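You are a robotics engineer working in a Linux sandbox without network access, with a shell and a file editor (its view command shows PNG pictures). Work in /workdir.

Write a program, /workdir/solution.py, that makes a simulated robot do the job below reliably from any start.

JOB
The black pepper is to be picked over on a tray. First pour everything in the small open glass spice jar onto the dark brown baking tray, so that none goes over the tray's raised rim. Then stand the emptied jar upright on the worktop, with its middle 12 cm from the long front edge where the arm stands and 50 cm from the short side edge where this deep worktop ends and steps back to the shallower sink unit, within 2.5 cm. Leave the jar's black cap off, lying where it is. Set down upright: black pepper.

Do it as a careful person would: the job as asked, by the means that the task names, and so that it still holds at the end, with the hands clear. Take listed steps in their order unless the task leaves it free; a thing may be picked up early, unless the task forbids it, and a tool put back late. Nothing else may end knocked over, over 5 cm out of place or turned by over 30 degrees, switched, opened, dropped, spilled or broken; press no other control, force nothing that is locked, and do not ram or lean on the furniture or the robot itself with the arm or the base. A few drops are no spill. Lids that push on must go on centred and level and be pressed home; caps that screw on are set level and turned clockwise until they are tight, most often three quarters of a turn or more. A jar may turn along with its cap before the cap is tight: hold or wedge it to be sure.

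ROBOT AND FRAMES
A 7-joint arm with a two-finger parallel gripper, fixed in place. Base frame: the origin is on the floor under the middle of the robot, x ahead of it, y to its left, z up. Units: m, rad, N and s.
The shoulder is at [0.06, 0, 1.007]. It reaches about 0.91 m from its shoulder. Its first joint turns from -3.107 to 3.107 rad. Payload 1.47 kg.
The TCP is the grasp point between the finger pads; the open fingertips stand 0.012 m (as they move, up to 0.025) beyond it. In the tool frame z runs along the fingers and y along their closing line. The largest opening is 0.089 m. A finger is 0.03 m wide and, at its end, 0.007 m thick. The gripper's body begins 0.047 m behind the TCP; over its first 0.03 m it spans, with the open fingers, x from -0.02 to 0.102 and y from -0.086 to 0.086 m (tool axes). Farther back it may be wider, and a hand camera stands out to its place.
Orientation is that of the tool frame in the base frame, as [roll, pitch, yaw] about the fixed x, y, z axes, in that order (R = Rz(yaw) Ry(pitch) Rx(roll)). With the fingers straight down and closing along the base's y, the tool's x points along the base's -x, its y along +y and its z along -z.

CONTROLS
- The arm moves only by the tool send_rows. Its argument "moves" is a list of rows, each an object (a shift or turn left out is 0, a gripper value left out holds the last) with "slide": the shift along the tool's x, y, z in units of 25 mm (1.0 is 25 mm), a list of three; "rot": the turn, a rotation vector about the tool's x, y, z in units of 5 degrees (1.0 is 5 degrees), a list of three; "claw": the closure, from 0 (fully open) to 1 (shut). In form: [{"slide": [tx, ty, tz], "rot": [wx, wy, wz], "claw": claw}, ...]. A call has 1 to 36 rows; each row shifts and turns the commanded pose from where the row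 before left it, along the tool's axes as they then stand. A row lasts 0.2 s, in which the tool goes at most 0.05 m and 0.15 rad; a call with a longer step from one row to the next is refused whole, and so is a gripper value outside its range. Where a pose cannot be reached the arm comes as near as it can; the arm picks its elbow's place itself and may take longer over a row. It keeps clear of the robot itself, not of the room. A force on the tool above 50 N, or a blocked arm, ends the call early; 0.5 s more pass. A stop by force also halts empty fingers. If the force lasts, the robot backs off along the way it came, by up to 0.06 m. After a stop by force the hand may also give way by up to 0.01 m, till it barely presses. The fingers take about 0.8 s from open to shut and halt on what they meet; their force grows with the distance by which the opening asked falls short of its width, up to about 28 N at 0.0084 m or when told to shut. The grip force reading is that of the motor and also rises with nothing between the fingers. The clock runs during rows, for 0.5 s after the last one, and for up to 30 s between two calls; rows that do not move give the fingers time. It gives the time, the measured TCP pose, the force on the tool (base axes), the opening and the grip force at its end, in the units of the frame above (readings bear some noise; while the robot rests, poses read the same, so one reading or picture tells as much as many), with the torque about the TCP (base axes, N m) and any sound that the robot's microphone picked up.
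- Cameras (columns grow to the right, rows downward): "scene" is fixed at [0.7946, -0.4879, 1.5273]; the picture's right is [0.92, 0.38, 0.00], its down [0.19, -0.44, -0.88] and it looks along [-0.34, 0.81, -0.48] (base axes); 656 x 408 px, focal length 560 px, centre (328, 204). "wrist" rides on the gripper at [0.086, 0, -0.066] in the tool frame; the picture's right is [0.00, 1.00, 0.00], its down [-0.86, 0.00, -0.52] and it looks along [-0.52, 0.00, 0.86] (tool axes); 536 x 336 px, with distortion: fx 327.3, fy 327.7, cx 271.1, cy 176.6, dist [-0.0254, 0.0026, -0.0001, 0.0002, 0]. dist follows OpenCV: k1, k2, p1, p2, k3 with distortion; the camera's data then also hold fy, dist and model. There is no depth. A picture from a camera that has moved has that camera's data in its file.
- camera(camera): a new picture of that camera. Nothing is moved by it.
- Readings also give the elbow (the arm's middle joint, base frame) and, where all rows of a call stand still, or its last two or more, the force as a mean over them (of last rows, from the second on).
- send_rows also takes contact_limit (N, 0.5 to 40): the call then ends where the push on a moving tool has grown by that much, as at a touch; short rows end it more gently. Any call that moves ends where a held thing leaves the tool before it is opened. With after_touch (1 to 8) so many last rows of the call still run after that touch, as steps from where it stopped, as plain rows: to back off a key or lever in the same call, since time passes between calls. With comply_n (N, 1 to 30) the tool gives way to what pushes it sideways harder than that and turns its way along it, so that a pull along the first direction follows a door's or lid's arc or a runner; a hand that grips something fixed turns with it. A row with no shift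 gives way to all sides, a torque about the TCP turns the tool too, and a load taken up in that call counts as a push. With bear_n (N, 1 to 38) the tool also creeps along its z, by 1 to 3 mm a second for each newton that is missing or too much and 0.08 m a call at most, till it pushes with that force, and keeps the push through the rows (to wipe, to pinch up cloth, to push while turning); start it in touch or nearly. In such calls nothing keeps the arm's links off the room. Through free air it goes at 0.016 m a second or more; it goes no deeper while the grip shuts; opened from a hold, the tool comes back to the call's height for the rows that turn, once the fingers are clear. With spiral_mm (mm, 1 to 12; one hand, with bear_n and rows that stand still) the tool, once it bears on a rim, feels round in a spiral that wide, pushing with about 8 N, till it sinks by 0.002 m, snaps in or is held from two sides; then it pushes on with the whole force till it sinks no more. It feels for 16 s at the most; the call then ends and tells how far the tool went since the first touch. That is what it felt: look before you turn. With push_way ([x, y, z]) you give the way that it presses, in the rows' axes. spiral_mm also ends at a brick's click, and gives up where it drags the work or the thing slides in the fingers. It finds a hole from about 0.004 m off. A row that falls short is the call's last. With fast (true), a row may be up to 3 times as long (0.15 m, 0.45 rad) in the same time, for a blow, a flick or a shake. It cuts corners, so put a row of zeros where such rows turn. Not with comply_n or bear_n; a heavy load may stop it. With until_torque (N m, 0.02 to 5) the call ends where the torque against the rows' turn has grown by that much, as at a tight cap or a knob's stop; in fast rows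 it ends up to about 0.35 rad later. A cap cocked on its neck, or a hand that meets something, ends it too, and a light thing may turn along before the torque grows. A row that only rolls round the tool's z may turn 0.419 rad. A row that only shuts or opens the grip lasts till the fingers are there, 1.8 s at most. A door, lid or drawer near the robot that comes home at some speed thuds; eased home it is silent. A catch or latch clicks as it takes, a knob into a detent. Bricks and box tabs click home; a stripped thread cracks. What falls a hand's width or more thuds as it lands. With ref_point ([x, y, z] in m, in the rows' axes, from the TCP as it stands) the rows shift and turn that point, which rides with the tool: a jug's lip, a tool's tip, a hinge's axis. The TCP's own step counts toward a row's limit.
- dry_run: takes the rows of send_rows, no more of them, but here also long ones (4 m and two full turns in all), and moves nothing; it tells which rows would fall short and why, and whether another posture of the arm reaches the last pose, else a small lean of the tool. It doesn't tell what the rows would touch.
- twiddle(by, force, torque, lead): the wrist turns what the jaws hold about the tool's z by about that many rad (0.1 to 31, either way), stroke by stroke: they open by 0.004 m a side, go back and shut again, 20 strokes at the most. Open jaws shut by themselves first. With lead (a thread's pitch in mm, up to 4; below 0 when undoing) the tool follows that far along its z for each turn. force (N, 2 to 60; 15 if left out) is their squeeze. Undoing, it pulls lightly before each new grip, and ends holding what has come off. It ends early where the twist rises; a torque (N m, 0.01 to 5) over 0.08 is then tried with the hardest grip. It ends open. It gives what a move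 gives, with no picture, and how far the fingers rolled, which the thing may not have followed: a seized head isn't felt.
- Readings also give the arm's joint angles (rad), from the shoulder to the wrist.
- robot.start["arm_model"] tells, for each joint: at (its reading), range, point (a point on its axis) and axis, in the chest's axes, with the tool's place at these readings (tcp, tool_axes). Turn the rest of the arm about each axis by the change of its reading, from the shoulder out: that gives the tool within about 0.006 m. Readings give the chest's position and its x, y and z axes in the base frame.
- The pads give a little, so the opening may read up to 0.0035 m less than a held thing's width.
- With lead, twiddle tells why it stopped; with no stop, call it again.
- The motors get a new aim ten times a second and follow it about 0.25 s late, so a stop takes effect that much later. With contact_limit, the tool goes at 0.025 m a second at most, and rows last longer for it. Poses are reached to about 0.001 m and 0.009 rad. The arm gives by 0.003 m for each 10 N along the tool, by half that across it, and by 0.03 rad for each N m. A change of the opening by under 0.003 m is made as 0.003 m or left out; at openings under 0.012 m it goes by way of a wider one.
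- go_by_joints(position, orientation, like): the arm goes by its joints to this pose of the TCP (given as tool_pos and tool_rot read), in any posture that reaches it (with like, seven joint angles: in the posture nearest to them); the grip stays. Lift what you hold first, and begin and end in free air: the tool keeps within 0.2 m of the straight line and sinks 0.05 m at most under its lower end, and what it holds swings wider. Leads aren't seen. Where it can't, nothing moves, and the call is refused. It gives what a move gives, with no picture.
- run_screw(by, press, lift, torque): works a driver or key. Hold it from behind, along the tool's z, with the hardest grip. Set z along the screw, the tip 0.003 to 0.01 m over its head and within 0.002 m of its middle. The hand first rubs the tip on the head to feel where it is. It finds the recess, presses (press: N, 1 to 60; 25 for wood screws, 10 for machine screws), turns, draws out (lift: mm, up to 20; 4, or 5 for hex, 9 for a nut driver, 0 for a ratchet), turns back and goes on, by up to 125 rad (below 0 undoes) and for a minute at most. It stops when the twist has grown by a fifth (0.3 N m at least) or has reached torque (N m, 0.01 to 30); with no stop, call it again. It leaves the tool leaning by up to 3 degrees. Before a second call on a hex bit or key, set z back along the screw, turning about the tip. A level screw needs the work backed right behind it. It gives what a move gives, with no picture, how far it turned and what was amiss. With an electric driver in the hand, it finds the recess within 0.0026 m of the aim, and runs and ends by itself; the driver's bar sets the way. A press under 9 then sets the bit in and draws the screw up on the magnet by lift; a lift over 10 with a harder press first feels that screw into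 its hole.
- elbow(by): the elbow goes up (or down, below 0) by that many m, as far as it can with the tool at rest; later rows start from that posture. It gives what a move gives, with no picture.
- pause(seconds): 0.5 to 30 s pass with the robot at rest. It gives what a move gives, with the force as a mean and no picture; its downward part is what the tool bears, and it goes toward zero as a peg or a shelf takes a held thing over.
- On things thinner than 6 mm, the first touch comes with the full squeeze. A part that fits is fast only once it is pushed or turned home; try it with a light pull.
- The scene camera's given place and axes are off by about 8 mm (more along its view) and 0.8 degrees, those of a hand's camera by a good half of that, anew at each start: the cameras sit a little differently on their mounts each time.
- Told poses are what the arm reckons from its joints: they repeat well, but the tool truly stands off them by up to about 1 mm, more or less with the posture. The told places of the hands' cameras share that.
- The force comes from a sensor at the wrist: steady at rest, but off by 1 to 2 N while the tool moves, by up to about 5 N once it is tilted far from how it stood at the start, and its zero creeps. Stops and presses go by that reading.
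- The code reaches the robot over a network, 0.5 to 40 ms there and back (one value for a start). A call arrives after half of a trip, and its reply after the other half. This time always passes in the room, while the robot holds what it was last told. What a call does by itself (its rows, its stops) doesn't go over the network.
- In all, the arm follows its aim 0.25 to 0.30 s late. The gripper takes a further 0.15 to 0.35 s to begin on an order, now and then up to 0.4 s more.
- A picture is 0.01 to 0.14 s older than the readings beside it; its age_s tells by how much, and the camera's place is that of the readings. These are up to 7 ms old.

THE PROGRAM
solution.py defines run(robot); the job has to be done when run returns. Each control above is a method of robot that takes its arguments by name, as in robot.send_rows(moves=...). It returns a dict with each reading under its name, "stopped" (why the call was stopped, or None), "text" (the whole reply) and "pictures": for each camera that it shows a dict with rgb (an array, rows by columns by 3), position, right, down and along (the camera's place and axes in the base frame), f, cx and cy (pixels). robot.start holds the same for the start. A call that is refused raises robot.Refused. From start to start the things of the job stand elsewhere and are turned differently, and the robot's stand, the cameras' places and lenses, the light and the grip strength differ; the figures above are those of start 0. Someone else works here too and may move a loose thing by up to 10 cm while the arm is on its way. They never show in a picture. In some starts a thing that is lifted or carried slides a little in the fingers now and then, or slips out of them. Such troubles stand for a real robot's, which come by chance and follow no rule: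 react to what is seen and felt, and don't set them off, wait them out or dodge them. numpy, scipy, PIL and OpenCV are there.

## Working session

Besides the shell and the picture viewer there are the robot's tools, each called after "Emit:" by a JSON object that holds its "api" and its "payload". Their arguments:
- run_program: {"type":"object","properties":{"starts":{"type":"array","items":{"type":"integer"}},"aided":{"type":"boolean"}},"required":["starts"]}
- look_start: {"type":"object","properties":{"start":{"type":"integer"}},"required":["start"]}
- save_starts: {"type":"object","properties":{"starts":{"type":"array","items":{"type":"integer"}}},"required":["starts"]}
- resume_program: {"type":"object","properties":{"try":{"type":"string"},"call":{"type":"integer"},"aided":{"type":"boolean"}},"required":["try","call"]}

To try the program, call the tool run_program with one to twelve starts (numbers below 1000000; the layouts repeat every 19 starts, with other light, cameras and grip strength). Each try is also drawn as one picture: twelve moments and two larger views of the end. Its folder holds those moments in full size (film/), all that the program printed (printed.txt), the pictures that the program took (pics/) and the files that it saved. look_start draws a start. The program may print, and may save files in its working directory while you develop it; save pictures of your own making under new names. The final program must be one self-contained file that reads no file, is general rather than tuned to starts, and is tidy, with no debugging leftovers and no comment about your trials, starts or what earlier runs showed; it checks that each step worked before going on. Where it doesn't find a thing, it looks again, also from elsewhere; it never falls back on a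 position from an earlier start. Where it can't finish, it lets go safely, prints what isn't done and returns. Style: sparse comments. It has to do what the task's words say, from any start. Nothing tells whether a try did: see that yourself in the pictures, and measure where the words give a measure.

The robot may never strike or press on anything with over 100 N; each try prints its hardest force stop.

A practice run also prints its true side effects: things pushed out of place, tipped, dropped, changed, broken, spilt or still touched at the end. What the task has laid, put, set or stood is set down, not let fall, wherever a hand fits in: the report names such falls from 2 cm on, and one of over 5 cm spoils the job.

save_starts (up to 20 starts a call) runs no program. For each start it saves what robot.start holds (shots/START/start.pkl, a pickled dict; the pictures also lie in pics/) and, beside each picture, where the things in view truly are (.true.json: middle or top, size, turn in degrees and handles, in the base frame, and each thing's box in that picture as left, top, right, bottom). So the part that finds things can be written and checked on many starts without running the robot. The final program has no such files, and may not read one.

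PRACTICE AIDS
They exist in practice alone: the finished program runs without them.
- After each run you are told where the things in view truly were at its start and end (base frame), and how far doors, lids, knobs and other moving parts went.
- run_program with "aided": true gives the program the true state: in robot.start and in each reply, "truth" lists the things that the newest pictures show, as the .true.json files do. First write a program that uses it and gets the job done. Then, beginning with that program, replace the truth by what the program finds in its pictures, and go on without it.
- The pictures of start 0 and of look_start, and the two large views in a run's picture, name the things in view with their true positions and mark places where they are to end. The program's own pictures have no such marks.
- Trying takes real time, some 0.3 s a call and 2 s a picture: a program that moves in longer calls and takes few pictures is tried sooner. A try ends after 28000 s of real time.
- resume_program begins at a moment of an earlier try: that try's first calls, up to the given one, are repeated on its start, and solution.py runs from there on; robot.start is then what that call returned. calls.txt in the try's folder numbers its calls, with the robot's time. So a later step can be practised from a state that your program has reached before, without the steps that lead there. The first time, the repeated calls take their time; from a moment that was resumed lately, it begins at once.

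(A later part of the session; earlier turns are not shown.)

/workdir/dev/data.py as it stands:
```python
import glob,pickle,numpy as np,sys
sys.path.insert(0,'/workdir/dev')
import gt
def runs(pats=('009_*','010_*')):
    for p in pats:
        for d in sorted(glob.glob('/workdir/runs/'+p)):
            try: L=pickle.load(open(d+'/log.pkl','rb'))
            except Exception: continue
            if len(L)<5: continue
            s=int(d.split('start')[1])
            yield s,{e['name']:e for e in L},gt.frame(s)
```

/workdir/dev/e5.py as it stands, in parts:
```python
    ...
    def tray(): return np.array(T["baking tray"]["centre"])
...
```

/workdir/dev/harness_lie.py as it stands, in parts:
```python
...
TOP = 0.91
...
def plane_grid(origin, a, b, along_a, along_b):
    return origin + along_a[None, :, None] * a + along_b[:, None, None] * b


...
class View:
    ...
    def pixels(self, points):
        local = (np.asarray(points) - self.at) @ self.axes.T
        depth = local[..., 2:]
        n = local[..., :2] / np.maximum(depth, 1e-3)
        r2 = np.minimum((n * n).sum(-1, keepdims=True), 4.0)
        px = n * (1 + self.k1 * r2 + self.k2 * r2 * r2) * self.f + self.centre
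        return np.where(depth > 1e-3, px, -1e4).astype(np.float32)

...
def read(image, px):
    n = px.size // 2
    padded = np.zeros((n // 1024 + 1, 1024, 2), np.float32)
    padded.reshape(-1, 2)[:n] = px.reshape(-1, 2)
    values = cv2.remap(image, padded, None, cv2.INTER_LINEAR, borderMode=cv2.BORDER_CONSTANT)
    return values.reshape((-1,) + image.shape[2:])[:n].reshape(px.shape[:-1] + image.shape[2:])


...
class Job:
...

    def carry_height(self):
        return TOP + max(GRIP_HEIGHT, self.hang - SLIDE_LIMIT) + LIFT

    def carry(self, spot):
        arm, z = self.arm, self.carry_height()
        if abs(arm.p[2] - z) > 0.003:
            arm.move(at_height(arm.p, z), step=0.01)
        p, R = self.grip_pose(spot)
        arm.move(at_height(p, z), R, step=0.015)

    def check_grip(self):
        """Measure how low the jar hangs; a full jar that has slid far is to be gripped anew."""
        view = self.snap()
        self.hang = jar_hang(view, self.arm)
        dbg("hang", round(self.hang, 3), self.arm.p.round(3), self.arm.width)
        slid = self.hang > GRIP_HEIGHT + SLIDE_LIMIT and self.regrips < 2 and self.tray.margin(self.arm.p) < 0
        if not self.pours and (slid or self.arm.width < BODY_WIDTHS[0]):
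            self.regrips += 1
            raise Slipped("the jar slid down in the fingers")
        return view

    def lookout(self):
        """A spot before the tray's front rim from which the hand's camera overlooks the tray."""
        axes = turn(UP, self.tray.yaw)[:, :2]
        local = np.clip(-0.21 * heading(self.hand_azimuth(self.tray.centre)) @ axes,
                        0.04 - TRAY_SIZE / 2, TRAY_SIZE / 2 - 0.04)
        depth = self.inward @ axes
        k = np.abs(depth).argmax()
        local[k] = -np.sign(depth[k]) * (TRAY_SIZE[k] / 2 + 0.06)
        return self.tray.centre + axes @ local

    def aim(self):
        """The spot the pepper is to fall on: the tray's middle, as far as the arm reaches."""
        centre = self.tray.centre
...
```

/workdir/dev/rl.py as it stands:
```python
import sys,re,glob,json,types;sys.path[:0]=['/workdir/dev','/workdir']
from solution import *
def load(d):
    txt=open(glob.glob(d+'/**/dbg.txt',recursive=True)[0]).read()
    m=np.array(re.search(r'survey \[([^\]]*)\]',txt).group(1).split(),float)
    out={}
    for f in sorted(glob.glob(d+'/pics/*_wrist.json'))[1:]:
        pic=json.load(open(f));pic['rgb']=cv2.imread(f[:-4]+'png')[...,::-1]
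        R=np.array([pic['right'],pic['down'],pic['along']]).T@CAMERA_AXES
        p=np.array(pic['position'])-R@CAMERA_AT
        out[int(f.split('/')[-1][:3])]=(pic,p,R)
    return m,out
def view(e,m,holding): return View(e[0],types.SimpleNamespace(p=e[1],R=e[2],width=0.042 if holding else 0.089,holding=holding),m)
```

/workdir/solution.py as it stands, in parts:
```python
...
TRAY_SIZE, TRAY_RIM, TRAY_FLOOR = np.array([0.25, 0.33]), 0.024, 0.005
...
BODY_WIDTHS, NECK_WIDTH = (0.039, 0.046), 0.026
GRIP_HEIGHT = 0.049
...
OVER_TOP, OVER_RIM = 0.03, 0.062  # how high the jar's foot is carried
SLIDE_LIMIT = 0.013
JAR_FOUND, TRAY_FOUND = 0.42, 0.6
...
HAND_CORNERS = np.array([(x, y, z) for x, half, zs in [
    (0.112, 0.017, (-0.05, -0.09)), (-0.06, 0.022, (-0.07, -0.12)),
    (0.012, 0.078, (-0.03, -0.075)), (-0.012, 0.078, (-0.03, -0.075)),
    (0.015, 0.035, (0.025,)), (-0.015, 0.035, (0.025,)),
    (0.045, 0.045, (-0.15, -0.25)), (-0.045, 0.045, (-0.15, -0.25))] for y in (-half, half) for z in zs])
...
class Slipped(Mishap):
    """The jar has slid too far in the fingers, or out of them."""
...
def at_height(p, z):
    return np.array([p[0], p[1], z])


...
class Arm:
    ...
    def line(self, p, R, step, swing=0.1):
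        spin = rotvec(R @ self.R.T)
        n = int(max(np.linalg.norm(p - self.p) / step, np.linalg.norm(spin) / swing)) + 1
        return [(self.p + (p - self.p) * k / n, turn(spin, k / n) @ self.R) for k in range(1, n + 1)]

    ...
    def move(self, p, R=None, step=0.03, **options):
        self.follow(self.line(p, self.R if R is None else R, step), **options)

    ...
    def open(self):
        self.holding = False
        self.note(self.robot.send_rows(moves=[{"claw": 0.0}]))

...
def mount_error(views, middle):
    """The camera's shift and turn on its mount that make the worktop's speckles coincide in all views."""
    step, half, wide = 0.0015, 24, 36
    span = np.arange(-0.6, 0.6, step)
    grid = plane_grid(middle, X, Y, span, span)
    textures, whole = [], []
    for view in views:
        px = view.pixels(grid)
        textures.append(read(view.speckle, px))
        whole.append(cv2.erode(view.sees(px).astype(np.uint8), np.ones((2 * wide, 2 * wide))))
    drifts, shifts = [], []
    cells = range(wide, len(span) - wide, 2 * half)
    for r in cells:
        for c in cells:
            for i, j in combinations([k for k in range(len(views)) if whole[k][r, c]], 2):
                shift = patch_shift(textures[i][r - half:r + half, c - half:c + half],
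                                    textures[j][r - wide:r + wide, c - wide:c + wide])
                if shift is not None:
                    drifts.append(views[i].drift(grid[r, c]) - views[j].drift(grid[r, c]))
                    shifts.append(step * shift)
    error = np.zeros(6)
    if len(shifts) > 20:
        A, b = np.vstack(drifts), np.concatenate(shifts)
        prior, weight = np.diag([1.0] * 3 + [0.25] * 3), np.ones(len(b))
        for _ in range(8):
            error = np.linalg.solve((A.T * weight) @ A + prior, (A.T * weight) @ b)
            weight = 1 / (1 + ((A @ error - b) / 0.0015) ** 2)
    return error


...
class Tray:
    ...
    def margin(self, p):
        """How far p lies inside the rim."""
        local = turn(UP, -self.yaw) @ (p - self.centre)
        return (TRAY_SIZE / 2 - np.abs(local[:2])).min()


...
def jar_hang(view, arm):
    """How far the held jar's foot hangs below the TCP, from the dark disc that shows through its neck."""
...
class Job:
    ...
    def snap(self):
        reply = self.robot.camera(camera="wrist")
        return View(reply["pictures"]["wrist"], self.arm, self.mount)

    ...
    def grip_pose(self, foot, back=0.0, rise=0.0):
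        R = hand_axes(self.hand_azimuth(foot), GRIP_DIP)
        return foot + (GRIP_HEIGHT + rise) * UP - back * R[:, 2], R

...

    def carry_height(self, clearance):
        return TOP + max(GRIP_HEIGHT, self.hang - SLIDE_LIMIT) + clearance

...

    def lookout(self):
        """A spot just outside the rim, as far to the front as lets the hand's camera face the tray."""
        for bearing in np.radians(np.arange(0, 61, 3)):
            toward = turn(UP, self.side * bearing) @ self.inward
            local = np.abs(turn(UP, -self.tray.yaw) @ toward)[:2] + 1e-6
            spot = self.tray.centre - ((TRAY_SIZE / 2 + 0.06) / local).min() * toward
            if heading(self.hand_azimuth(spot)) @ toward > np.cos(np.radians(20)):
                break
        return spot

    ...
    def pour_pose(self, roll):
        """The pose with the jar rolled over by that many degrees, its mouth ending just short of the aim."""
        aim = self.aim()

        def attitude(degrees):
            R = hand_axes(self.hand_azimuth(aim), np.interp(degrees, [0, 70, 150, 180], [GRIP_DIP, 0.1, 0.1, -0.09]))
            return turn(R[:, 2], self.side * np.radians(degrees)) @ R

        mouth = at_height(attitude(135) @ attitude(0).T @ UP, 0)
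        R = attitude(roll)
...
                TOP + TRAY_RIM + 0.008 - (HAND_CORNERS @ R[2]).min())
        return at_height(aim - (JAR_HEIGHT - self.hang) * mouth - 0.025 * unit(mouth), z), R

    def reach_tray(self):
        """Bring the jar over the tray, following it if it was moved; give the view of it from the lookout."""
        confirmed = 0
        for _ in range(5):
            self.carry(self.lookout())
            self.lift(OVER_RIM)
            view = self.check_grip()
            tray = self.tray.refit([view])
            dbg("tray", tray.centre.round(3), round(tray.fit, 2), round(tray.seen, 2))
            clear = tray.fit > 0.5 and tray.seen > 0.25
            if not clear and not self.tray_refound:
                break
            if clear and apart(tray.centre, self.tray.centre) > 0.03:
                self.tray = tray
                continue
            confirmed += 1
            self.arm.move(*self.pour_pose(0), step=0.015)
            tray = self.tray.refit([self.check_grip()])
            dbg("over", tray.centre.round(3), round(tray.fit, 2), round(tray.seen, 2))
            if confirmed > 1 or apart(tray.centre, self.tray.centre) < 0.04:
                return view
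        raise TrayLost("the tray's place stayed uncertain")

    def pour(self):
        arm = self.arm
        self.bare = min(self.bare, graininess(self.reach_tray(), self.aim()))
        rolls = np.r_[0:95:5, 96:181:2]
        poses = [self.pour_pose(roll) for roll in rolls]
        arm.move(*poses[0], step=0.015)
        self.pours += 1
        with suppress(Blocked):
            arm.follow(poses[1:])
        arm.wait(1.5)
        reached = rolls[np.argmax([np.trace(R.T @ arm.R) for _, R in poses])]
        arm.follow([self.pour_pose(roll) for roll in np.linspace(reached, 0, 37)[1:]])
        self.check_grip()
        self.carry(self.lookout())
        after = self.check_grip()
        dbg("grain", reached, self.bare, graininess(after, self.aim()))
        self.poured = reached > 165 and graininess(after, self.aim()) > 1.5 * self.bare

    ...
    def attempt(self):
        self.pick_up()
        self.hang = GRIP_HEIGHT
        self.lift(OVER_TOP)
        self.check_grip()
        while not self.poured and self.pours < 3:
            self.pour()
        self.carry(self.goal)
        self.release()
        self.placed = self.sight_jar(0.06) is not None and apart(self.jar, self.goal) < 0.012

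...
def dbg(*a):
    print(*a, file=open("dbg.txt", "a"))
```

View /workdir/runs/017_start110/film.png

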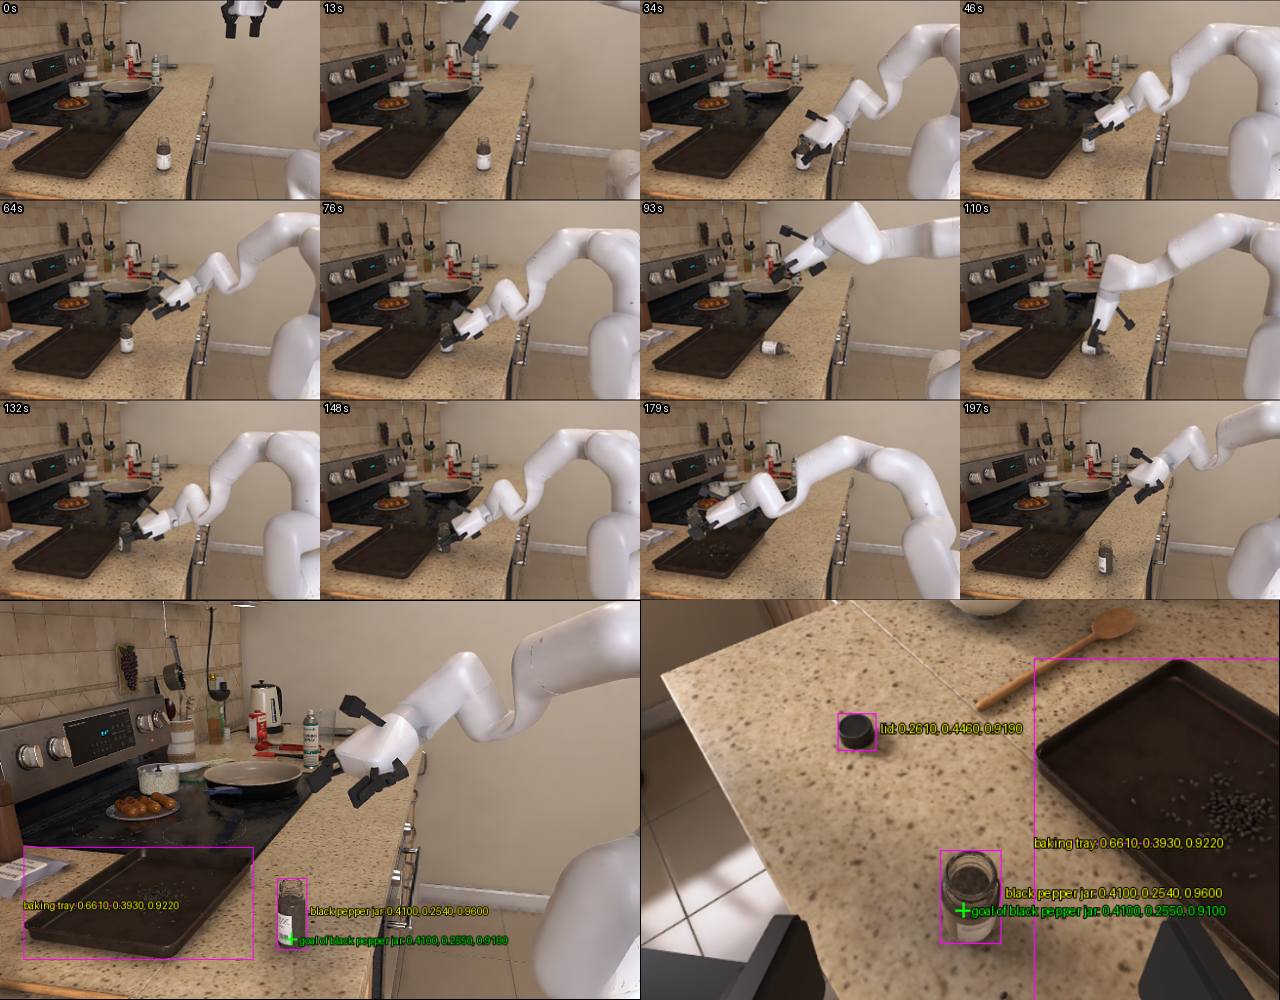

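```bash
cd /workdir && python3 - <<'E'
import sys;sys.path.insert(0,'dev')
from rl import *
m,P=load('/workdir/runs/017_start110');tiles=[]
ks=list(P);print(ks)
g=plane_grid(np.array([0.50,0.21,TOP]),X,Y,np.arange(-0.12,0.12,0.0005),np.arange(-0.12,0.12,0.0005))
high=[k for k in ks if P[k][1][2]>1.12]
print(high)
for k in [high[4]]+high[-3:-1]:
    w=view(P[k],m,False);tiles.append(read(w.rgb,w.pixels(g)))
cv2.imwrite('dev/a.png',np.hstack(tiles)[...,::-1].astype(np.uint8))
E
```

```text
[2, 4, 7, 9, 11, 14, 16, 18, 20, 24, 27, 29, 34, 38, 46, 49, 51, 56, 63, 66, 68, 73, 76, 84, 87, 90, 93, 112, 114, 116, 121, 124, 126, 135, 137, 145]
[2, 4, 7, 9, 11, 14, 16, 18, 20, 24, 46, 63, 84, 87, 90, 112]
```

View /workdir/dev/a.png

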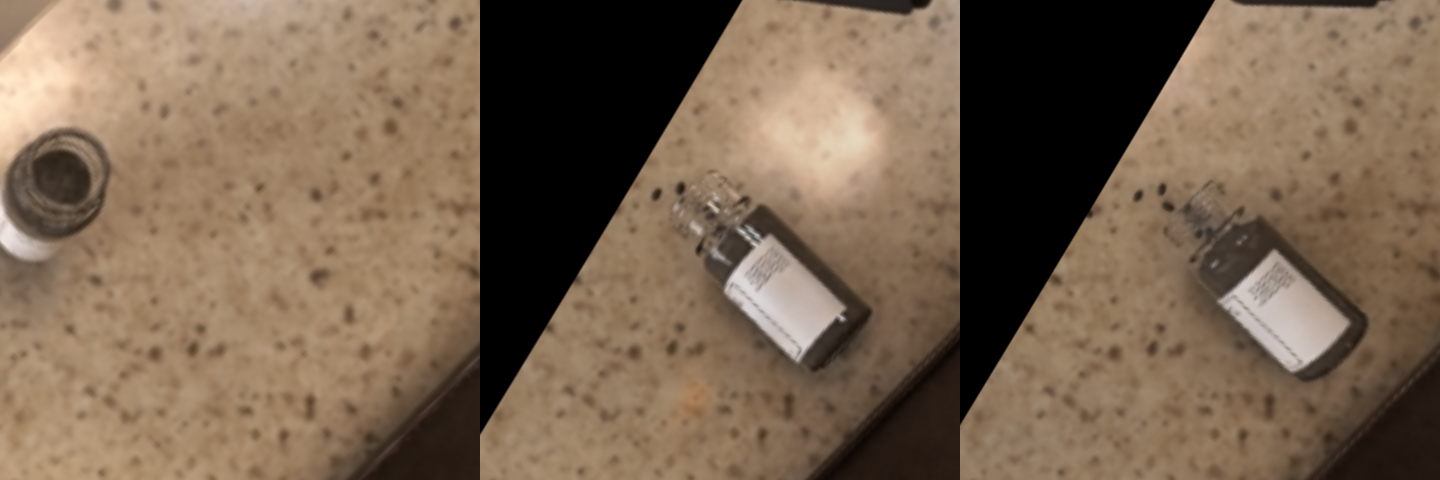

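```bash
cd /workdir && cp solution.py dev/sol_v5.py && python3 - <<'E'
s=open('/workdir/solution.py').read()
def rep(a,b):
    global s
    assert s.count(a)==1,(s.count(a),a)
    s=s.replace(a,b)
rep("OVER_TOP, OVER_RIM = 0.03, 0.062  # how high the jar's foot is carried\n","CLEARANCE = 0.038  # over the rim, yet so low that a jar that slides to the ground is still between the fingers\n")
a=s.index('    def carry_height(self, clearance):');b=s.index('    def lookout(')
s=s[:a]+'''    def carry_height(self):
        return TOP + max(GRIP_HEIGHT, self.hang) + CLEARANCE

    def lift(self):
        if abs(self.arm.p[2] - self.carry_height()) > 0.003:
            self.arm.move(at_height(self.arm.p, self.carry_height()), step=0.01)

    def carry(self, p, R=None):
        """Bring the jar over p; on the tray's rim, make sure that it hasn't slid down against it."""
        arm = self.arm
        R = self.grip_pose(p)[1] if R is None else R
        self.lift()
        way = arm.line(at_height(p, arm.p[2]), R, 0.003)
        margins = np.array([self.tray.margin(P) for P, _ in way]) - 0.004
        crossings = np.flatnonzero(np.diff(margins > 0))
        if len(crossings) and abs(margins[0]) > 0.015:
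            arm.move(*way[crossings[0]], step=0.015)
            self.check_grip()
            self.lift()
        arm.move(at_height(p, arm.p[2]), R, step=0.015)

    def check_grip(self):
        """Measure how low the jar hangs; a full jar that has slid far is to be gripped anew."""
        view = self.snap()
        self.hang = jar_hang(view, self.arm)
        dbg("hang", round(self.hang, 3), self.arm.p.round(3), self.arm.width)
        slid = self.hang > GRIP_HEIGHT + SLIDE_LIMIT and self.regrips < 4 and self.tray.margin(self.arm.p) < 0.03
        if not self.pours and (slid or self.arm.width < BODY_WIDTHS[0]):
            self.regrips += 1
            raise Slipped("the jar slid down in the fingers")
        return view

'''+s[b:]
rep('''        z = max(np.interp(roll, [0, 60], [self.carry_height(OVER_RIM), TOP + GRIP_HEIGHT + OVER_RIM]),
                TOP + TRAY_RIM + 0.008 - (HAND_CORNERS @ R[2]).min())
''','''        z = max(self.carry_height(), TOP + TRAY_RIM + 0.008 - (HAND_CORNERS @ R[2]).min())
''')
rep("            self.lift(OVER_RIM)\n","")
rep("self.lift(OVER_TOP)","self.lift()")
rep("            self.arm.move(*self.pour_pose(0), step=0.015)\n","            self.carry(*self.pour_pose(0))\n")
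rep("        arm.move(*poses[0], step=0.015)\n","        self.carry(*poses[0])\n")
rep("for _ in range(8):\n            try:","for _ in range(10):\n            try:")
rep("SLIDE_LIMIT = 0.013","SLIDE_LIMIT = 0.015")
open('/workdir/solution.py','w').write(s)
E
python3 -c "import solution"; cd dev; python3 t8.py 0.0135 0.5 0.5 | tail -21 | cut -c1-150
```

```text
39   79  +2 q0.50 | lift 61  -4  -2 q0.92 | mid 61  -2  -2 q0.65 | over 61  +0  -3 q0.70 | mid2 61  -2  -2 q0.66
41   79  -1 q0.96 | lift 56  +0  +0 q0.93 | mid 56  +1  -0 q0.75 | over 56  +1  +0 q0.78 | mid2 56  -0  -0 q0.73
42   77  +0 q0.98 | lift 61  -3  -1 q0.91 | mid 61  -2  -2 q0.87 | over 61  -3  -1 q0.85 | mid2 62  -5  -2 q0.81
43   83  +1 q0.94 | lift 45  -0  -0 q0.95 | mid 45  +2  -1 q0.80 | over 45  +1  -1 q0.72 | mid2 45  +1  -1 q0.82
44   76  +1 q0.88 | lift 69  +1  -1 q0.89 | mid 69  +3  -1 q0.55 | over 68  +3  -2 q0.76 | mid2 68  +3  -1 q0.52
45   80  +1 q0.94 | lift 75  -2  +1 q0.78 | mid 77  +1  -1 q0.80 | over 77  +1  -2 q0.98 | mid2 72  +2  -5 q0.99
46   78  +1 q0.92 | lift 44  +3  -2 q0.68 | mid 44  +3  -0 q0.69 | over 44  +2  -1 q0.72 | mid2 44  +3  -1 q0.70
47   80  +2 q0.90 | lift 114 +18  -6 q0.42
48   82  +2 q0.75 | lift 50  +1  +1 q0.95 | mid 50  -0  +1 q0.96 | over 50  +0  +1 q0.93 | mid2 44  +0  +3 q0.93
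49   80  +1 q0.90 | lift 47  -1  +0 q0.96 | mid 47  +0  -0 q0.92 | over 47  -1  -1 q0.95 | mid2 47  +0  -0 q0.92
50   78  +3 q0.81 | lift 63  +1  -2 q0.89 | mid 64  +4  -2 q0.45 | over 63  +4  -1 q0.48 | mid2 62  +3  -2 q0.43
51   83  -1 q0.97
52   82  +0 q0.98 | lift 63  -3  +1 q0.90 | mid 63  +0  +0 q0.72 | over 63  +1  +1 q0.76 | mid2 63  +0  -0 q0.71
53   78  -0 q0.99 | lift 58  +2  -0 q0.98 | mid 61  +6  -1 q0.54 | over 61  +1  +3 q0.68 | mid2 61  +5  -1 q0.52
54   77  +0 q0.98 | lift 62  +2  -1 q0.98 | mid 61  -1  -1 q0.95 | over 62  -0  -1 q0.72 | mid2 62  -1  -0 q0.94
55   81  +0 q0.97 | lift 67  -2  +0 q0.97 | mid 67  -3  +1 q0.89 | over 67  -3  +0 q0.92 | mid2 67  -3  +0 q0.88
56   81  +1 q0.99
57   79  +1 q0.79 | lift 57 +11  -6 q0.52 | mid 57  +1  -1 q0.63 | over 60  +3  -1 q0.64 | mid2 56  +1  -1 q0.58
[ 1.8   3.4   4.22 17.8 ]
```

```bash
cd /workdir; wc -l solution.py; cat solution.py | sed -n 1,420p
```

```text
915 solution.py
"""Pour the pepper jar out on the baking tray, then stand it at the measured spot on the worktop."""
from contextlib import suppress
from itertools import combinations

import cv2
import numpy as np
from scipy.spatial.transform import Rotation

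X, Y, UP = np.eye(3)

TOP = 0.91
FROM_FRONT, FROM_SIDE = 0.12, 0.50
TRAY_SIZE, TRAY_RIM, TRAY_FLOOR = np.array([0.25, 0.33]), 0.024, 0.005
JAR_RADIUS, JAR_HEIGHT, FILL_HEIGHT = 0.0208, 0.099, 0.07
NECK_RADIUS, THROAT_RADIUS, THROAT_HEIGHT = 0.0158, 0.0135, 0.08
BAND_HEIGHTS = (0.001, 0.009, 0.056, 0.072)  # foot, label's edges, top of the dark body
BODY_WIDTHS, NECK_WIDTH = (0.039, 0.046), 0.026

GRIP_HEIGHT = 0.049
GRIP_DIP, RAISING_DIP = np.radians(27), np.radians(16)
CLEARANCE = 0.038  # over the rim, yet so low that a jar that slides to the ground is still between the fingers
SLIDE_LIMIT = 0.015
JAR_FOUND, TRAY_FOUND = 0.42, 0.6

CAMERA_AT = np.array([0.086, 0.0, -0.066])
CAMERA_AXES = Rotation.from_matrix([[0, 1, 0], [-0.856, 0, -0.517], [-0.517, 0, 0.856]]).as_matrix()
MAST_AZIMUTH = np.radians(100)  # farther left, a raised wrist meets the robot's own mast
HAND_CORNERS = np.array([(x, y, z) for x, half, zs in [
    (0.112, 0.017, (-0.05, -0.09)), (-0.06, 0.022, (-0.07, -0.12)),
    (0.012, 0.078, (-0.03, -0.075)), (-0.012, 0.078, (-0.03, -0.075)),
    (0.015, 0.035, (0.025,)), (-0.015, 0.035, (0.025,)),
    (0.045, 0.045, (-0.15, -0.25)), (-0.045, 0.045, (-0.15, -0.25))] for y in (-half, half) for z in zs])


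class Stuck(Exception):
    """The job cannot go on."""


class Mishap(Exception):
    """A step went wrong and can be tried anew."""


class Blocked(Mishap):
    """A move was stopped or fell short."""


class Slipped(Mishap):
    """The jar has slid too far in the fingers, or out of them."""


class TrayLost(Mishap):
    """The tray has to be looked for anew."""


# Geometry

def turn(axis, angle):
    return Rotation.from_rotvec(np.asarray(axis) * angle).as_matrix()


def rotvec(R):
    return Rotation.from_matrix(R).as_rotvec()


def unit(a):
    return a / np.linalg.norm(a)


def wrap(angle):
    return (angle + np.pi) % (2 * np.pi) - np.pi


def heading(angle):
    return np.array([np.cos(angle), np.sin(angle), 0.0])


def at_height(p, z):
    return np.array([p[0], p[1], z])


def apart(a, b):
    return np.hypot(a[0] - b[0], a[1] - b[1])


def hand_axes(azimuth, dip):
    """Tool axes with the fingers toward azimuth, dip below level, and the camera on top."""
    z = np.cos(dip) * heading(azimuth) - np.sin(dip) * UP
    x = np.sin(dip) * heading(azimuth) + np.cos(dip) * UP
    return np.column_stack([x, np.cross(z, x), z])


def plane_grid(origin, a, b, along_a, along_b):
    return origin + along_a[None, :, None] * a + along_b[:, None, None] * b


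# Arm

class Chain:
    def __init__(self, start):
        model = start["arm_model"]
        origin, chest = np.array(start["chest position"]), np.array(start["chest axes"]).T
        self.at = np.array(model["at"])
        self.low, self.high = np.array(model["range"]).T
        self.points = np.array(model["point"]) @ chest.T + origin
        self.axes = np.array([unit(chest @ axis) for axis in model["axis"]])
        self.tcp = chest @ np.array(model["tcp"]) + origin
        self.R = Rotation.from_matrix(chest @ np.array(model["tool_axes"]).T).as_matrix()

    def forward(self, q):
        R, t = np.eye(3), np.zeros(3)
        points, axes = np.zeros((7, 3)), np.zeros((7, 3))
        for i in range(7):
            points[i], axes[i] = R @ self.points[i] + t, R @ self.axes[i]
            R = R @ turn(self.axes[i], q[i] - self.at[i])
            t = points[i] - R @ self.points[i]
        return R @ self.tcp + t, R @ self.R, points, axes

    def solve(self, p, R, q):
        """Joint angles near q that come closest to the pose."""
        q = np.array(q, float)
        for _ in range(60):
            P, A, points, axes = self.forward(q)
            error = np.r_[p - P, 0.3 * rotvec(R @ A.T)]
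            if np.linalg.norm(error) < 5e-4:
                break
            J = np.vstack([np.cross(axes, P - points).T, 0.3 * axes.T])
            dq = J.T @ np.linalg.solve(J @ J.T + 1e-4 * np.eye(6), error)
            q = np.clip(q + dq * min(1.0, 0.4 / np.abs(dq).max()), self.low + 0.03, self.high - 0.03)
        return q


class Arm:
    def __init__(self, robot):
        self.robot = robot
        self.chain = Chain(robot.start)
        self.shoulder = at_height(self.chain.points[1], TOP)
        self.holding = False
        self.note(robot.start)

    def note(self, reply):
        self.p = np.array(reply["tool_pos"])
        self.R = Rotation.from_euler("xyz", reply["tool_rot"]).as_matrix()
        self.q = np.array(reply["joint angles"])
        self.width = reply["width"]
        stopped = reply.get("stopped")
        if self.holding and (self.width < NECK_WIDTH or "left the tool" in (stopped or "")):
            self.holding = False
            raise Slipped("the jar slipped out of the fingers")
        return stopped

    def azimuth(self, p):
        return np.arctan2(p[1] - self.shoulder[1], p[0] - self.shoulder[0])

    def rows(self, poses):
        p, R, rows = self.p, self.R, []
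        for P, A in poses:
            rows.append({"slide": (R.T @ (P - p) / 0.025).tolist(), "rot": (np.degrees(rotvec(R.T @ A)) / 5).tolist()})
            p, R = P, A
        return rows

    def line(self, p, R, step, swing=0.1):
        spin = rotvec(R @ self.R.T)
        n = int(max(np.linalg.norm(p - self.p) / step, np.linalg.norm(spin) / swing)) + 1
        return [(self.p + (p - self.p) * k / n, turn(spin, k / n) @ self.R) for k in range(1, n + 1)]

    def follow(self, poses, **options):
        for i in range(0, len(poses), 36):
            part = poses[i:i + 36]
            stopped = self.note(self.robot.send_rows(moves=self.rows(part), **options))
            p, R = part[-1]
            if stopped or np.linalg.norm(p - self.p) > 0.008 or np.linalg.norm(rotvec(R @ self.R.T)) > 0.06:
                raise Blocked(stopped or "the arm fell short")

    def move(self, p, R=None, step=0.03, **options):
        self.follow(self.line(p, self.R if R is None else R, step), **options)

    def touch_down(self, z):
        """Sink toward height z until something bears the load; tell whether it did."""
        rows = self.rows(self.line(at_height(self.p, z), self.R, 0.004))
        return bool(self.note(self.robot.send_rows(moves=rows[:36], contact_limit=3)))

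    def go(self, p, R, posture):
        """Reach the pose in about this posture, in several legs if it can't be done in one."""
        goal = self.chain.solve(p, R, posture)
        for legs in (1, 2, 4):
            try:
                for left in range(legs, 0, -1):
                    q = self.q + (goal - self.q) / left
                    P, A = self.p + (p - self.p) / left, self.chain.forward(q)[1] if left > 1 else R
                    stopped = self.note(self.robot.go_by_joints(
                        position=P.tolist(), orientation=Rotation.from_matrix(A).as_euler("xyz").tolist(),
                        like=self.chain.solve(P, A, q).tolist()))
                    if stopped:
                        raise Blocked(stopped)
                return
            except self.robot.Refused:
                continue
        self.move(p, R)

    def shut(self):
        self.note(self.robot.send_rows(moves=[{"claw": 1.0}]))
        self.holding = BODY_WIDTHS[0] < self.width < BODY_WIDTHS[1]

    def open(self):
        self.holding = False
        self.note(self.robot.send_rows(moves=[{"claw": 0.0}]))

    def wait(self, seconds):
        self.note(self.robot.pause(seconds=seconds))


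# Pictures

def blur(image, sigma):
    return cv2.GaussianBlur(image, (0, 0), sigma)


class View:
    """A wrist picture with its camera model; the fingers and a held jar are masked out."""

    def __init__(self, picture, arm, mount):
        self.rgb = np.asarray(picture["rgb"], np.float32)
        self.at = np.array(picture["position"], float)
        self.axes = np.array([picture["right"], picture["down"], picture["along"]], float)
        self.f = np.array([picture["f"], picture.get("fy", picture["f"])])
        self.centre = np.array([picture["cx"], picture["cy"]])
        self.k1, self.k2 = picture.get("dist", (0.0, 0.0))[:2]
        self.light = np.log(self.rgb.mean(2) + 6)
        self.speckle = np.clip(blur(self.light, 0.8) - blur(self.light, 2.5), -0.12, 0.12)
        self.free = np.ones(self.light.shape, np.float32)
        self.correct(mount)
        tip = 0.029 - 0.15 * arm.width
        for side in (-1, 1):
            self.hide([arm.p + arm.R @ (x, side * (arm.width / 2 + y), z) for x in (-0.018, 0.018)
                       for y, z in ((-0.004, tip), (0.012, tip), (-0.004, -0.03), (0.03, -0.03))])
        if arm.holding:
            self.hide([arm.p + z * UP + r * heading(a) for z, r in ((0.052, 0.019), (0.02, 0.023), (-0.05, 0.023))
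                       for a in np.arange(0, 6.2, 0.4)])

    def correct(self, mount):
        self.at = self.at + mount[:3] @ self.axes
        self.axes = self.axes @ turn(mount[3:] @ self.axes, 1).T

    def hide(self, points):
        corners = self.pixels(points)
        cv2.fillConvexPoly(self.free, cv2.convexHull(corners[corners[:, 0] > -1e4].astype(np.int32)), 0)

    def pixels(self, points):
        local = (np.asarray(points) - self.at) @ self.axes.T
        depth = local[..., 2:]
        n = local[..., :2] / np.maximum(depth, 1e-3)
        r2 = np.minimum((n * n).sum(-1, keepdims=True), 4.0)
        px = n * (1 + self.k1 * r2 + self.k2 * r2 * r2) * self.f + self.centre
        return np.where(depth > 1e-3, px, -1e4).astype(np.float32)

    def drift(self, point):
        """How a point found on a level plane moves with a shift and a turn of the camera."""
        ray = point - self.at
        flatten = (np.eye(3) - np.outer(ray, UP) / ray[2])[:2]
        return flatten @ np.vstack([self.axes, np.cross(self.axes, ray)]).T

    def sees(self, px):
        return read(self.free, px) > 0.99


def read(image, px):
    n = px.size // 2
    padded = np.zeros((n // 1024 + 1, 1024, 2), np.float32)
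    padded.reshape(-1, 2)[:n] = px.reshape(-1, 2)
    values = cv2.remap(image, padded, None, cv2.INTER_LINEAR, borderMode=cv2.BORDER_CONSTANT)
    return values.reshape((-1,) + image.shape[2:])[:n].reshape(px.shape[:-1] + image.shape[2:])


def patch_shift(patch, surround):
    """Where the patch lies in its surround, in cells from the middle, or None."""
    match = cv2.matchTemplate(surround, patch, cv2.TM_CCOEFF_NORMED)
    y, x = np.unravel_index(match.argmax(), match.shape)
    if match[y, x] < 0.5 or min(x, y) == 0 or max(x, y) == len(match) - 1:
        return None
    before, after = match[[y, y - 1], [x - 1, x]], match[[y, y + 1], [x + 1, x]]
    bend = 2 * match[y, x] - before - after
    if bend.min() < 0.04:
        return None
    return np.array([x, y]) - len(match) // 2 + (after - before) / (2 * bend)


def mount_error(views, middle):
    """The camera's shift and turn on its mount that make the worktop's speckles coincide in all views."""
    step, half, wide = 0.0015, 24, 36
    span = np.arange(-0.6, 0.6, step)
    grid = plane_grid(middle, X, Y, span, span)
    textures, whole = [], []
    for view in views:
        px = view.pixels(grid)
        textures.append(read(view.speckle, px))
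        whole.append(cv2.erode(view.sees(px).astype(np.uint8), np.ones((2 * wide, 2 * wide))))
    drifts, shifts = [], []
    cells = range(wide, len(span) - wide, 2 * half)
    for r in cells:
        for c in cells:
            for i, j in combinations([k for k in range(len(views)) if whole[k][r, c]], 2):
                shift = patch_shift(textures[i][r - half:r + half, c - half:c + half],
                                    textures[j][r - wide:r + wide, c - wide:c + wide])
                if shift is not None:
                    drifts.append(views[i].drift(grid[r, c]) - views[j].drift(grid[r, c]))
                    shifts.append(step * shift)
    error = np.zeros(6)
    if len(shifts) > 20:
        A, b = np.vstack(drifts), np.concatenate(shifts)
        prior, weight = np.diag([1.0] * 3 + [0.25] * 3), np.ones(len(b))
        for _ in range(8):
            error = np.linalg.solve((A.T * weight) @ A + prior, (A.T * weight) @ b)
            weight = 1 / (1 + ((A @ error - b) / 0.0015) ** 2)
    return error


# Worktop

def stone_points(pair):
    """Rows of x, y and how surely (0 to 1) both views show the same speckled stone there, at worktop height."""
    along = pair[0].axes[2]
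    span = np.arange(-0.45, 0.45, 0.002)
    grid = plane_grid(pair[0].at + along * (TOP - pair[0].at[2]) / along[2], X, Y, span, span)
    seen, gradients = True, []
    for view in pair:
        px = view.pixels(grid)
        seen = seen & view.sees(px) & (read(blur(view.rgb.min(2), 2), px) < 235)
        gradients.append(np.gradient(read(view.speckle, px)))
    (ay, ax), (by, bx) = gradients
    xx, yy, xy, energy = [blur(seen * product, 3) for product in (
        ax * bx, ay * by, (ax * by + ay * bx) / 2, (ax * ax + ay * ay + bx * bx + by * by) / 4)]
    weakest = (xx + yy) / 2 - np.hypot((xx - yy) / 2, xy)
    return np.column_stack([grid[seen][:, :2], np.clip(weakest / (energy + 4e-6), 0, 1)[seen]])[::3]


def stone_border(points, angles, low, high):
    """The line with stone just beyond it and none before it, as its normal's angle and its offset, or None."""
    band = 50
    offsets = np.arange(low - 0.001 * band, high + 0.001 * band, 0.001)
    evidence, stone = np.clip(points[:, 2] - 0.25, -0.2, 0.2), points[:, 2] > 0.45
    line, best = None, 100
    for angle in angles:
        index = np.searchsorted(offsets, points[:, :2] @ heading(angle)[:2])
        gain, stray = [np.cumsum(np.bincount(index, w, len(offsets) + 1))[:-1] for w in (evidence, stone)]
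        beyond, before = gain[2 * band:] - gain[band:-band], gain[:-2 * band] - gain[band:-band]
        score = np.where(np.minimum(beyond, before) > 10, beyond + before - 0.2 * stray[:-2 * band], 0)
        if score.max() > best:
            line, best = (angle, offsets[band + score.argmax()]), score.max()
    return line


def edge_offset(views, origin, along, inward, start, end):
    """How far inward of the given line the pictures show the worktop's edge."""
    across = np.arange(-0.026, 0.0101, 0.0005)
    grid = plane_grid(origin, along, inward, np.arange(start, end, 0.002), across)
    total = 1e-3 * -np.abs(across + 0.008)
    for view in views:
        if (view.at - origin) @ inward > -0.02:
            px = view.pixels(grid)
            for image in (view.light, 2 * warmth(view)):
                slope = np.clip(np.gradient(read(blur(image, 0.7), px), axis=0), -0.03, 0.03)
                total += np.abs(cv2.blur(slope * view.sees(px).all(0), (25, 1))).sum(1)
    return across[blur(total, 2).argmax()]


# Tray

def warmth(view):
    return np.log((blur(view.rgb[..., 0], 1) + 1) / (blur(view.rgb[..., 2], 1) + 1))


def brown_plan(view, middle, span):
    """A plan at rim height: 1 where it is dark brown, 0 where it is dark grey or unseen, -2 where it is light."""
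    light, warm, free = blur(view.light, 1), warmth(view), view.free > 0
    bright = np.percentile(light[free], 92)
    hue = np.median(warm[free & (light > bright - 0.5)])
    dark = np.clip((bright - light - 0.55) / 0.3, 0, 1).astype(np.float32)
    core = cv2.erode(dark, np.ones((5, 5)))
    brown = np.clip((blur(core * (warm - hue + 0.08), 3) / (blur(core, 3) + 0.01)) / 0.12, 0, 1)
    px = view.pixels(plane_grid(at_height(middle, TOP + TRAY_RIM), X, Y, span, span))
    return np.stack([read(dark * brown - 2 * (1 - dark), px), np.ones(px.shape[:2])], -1) * view.sees(px)[..., None]


class Tray:
    """The tray's outline fitted to views, within reach of middle and turned by one of yaws."""

    def __init__(self, views, middle, reach, yaws, pull=0.0):
        step, best = 0.003, -np.inf
        n = int((reach + 0.21) / step)
        span = step * np.arange(-n, n + 1)
        plan = sum(brown_plan(view, middle, span) for view in views)
        plan /= np.maximum(plan[..., 1:], 1)
        size = tuple(2 * (TRAY_SIZE / step / 2).astype(int) + 1)
        distance = np.hypot(*np.meshgrid(span, span))
        for yaw in yaws:
            turned = cv2.warpAffine(plan, cv2.getRotationMatrix2D((n, n), np.degrees(yaw), 1), distance.shape)
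            cover, seen = cv2.split(cv2.blur(turned, size))
            score = np.where(distance < reach, cover - pull * (distance + 0.1 * abs(yaw - np.mean(yaws))), -np.inf)
            row, column = np.unravel_index(score.argmax(), score.shape)
            if score[row, column] > best:
                best, self.yaw = score[row, column], yaw
                self.centre = at_height(middle, TOP) + turn(UP, yaw) @ (span[column], span[row], 0)
                self.seen = seen[row, column]
                self.fit = cover[row, column] / max(self.seen, 1e-3)

    def refit(self, views):
        return Tray(views, self.centre, 0.15, self.yaw + np.radians(np.arange(-24, 25, 2)), pull=0.15)

    def margin(self, p):
        """How far p lies inside the rim."""
        local = turn(UP, -self.yaw) @ (p - self.centre)
        return (TRAY_SIZE / 2 - np.abs(local[:2])).min()


def graininess(view, spot):
    span = np.arange(-0.04, 0.04, 0.001)
    px = view.pixels(plane_grid(at_height(spot, TOP + TRAY_FLOOR), X, Y, span, span))
    detail = np.abs(read(blur(view.light, 1.3) - blur(view.light, 3.5), px))
    return np.percentile(detail * view.sees(px), 95)
```

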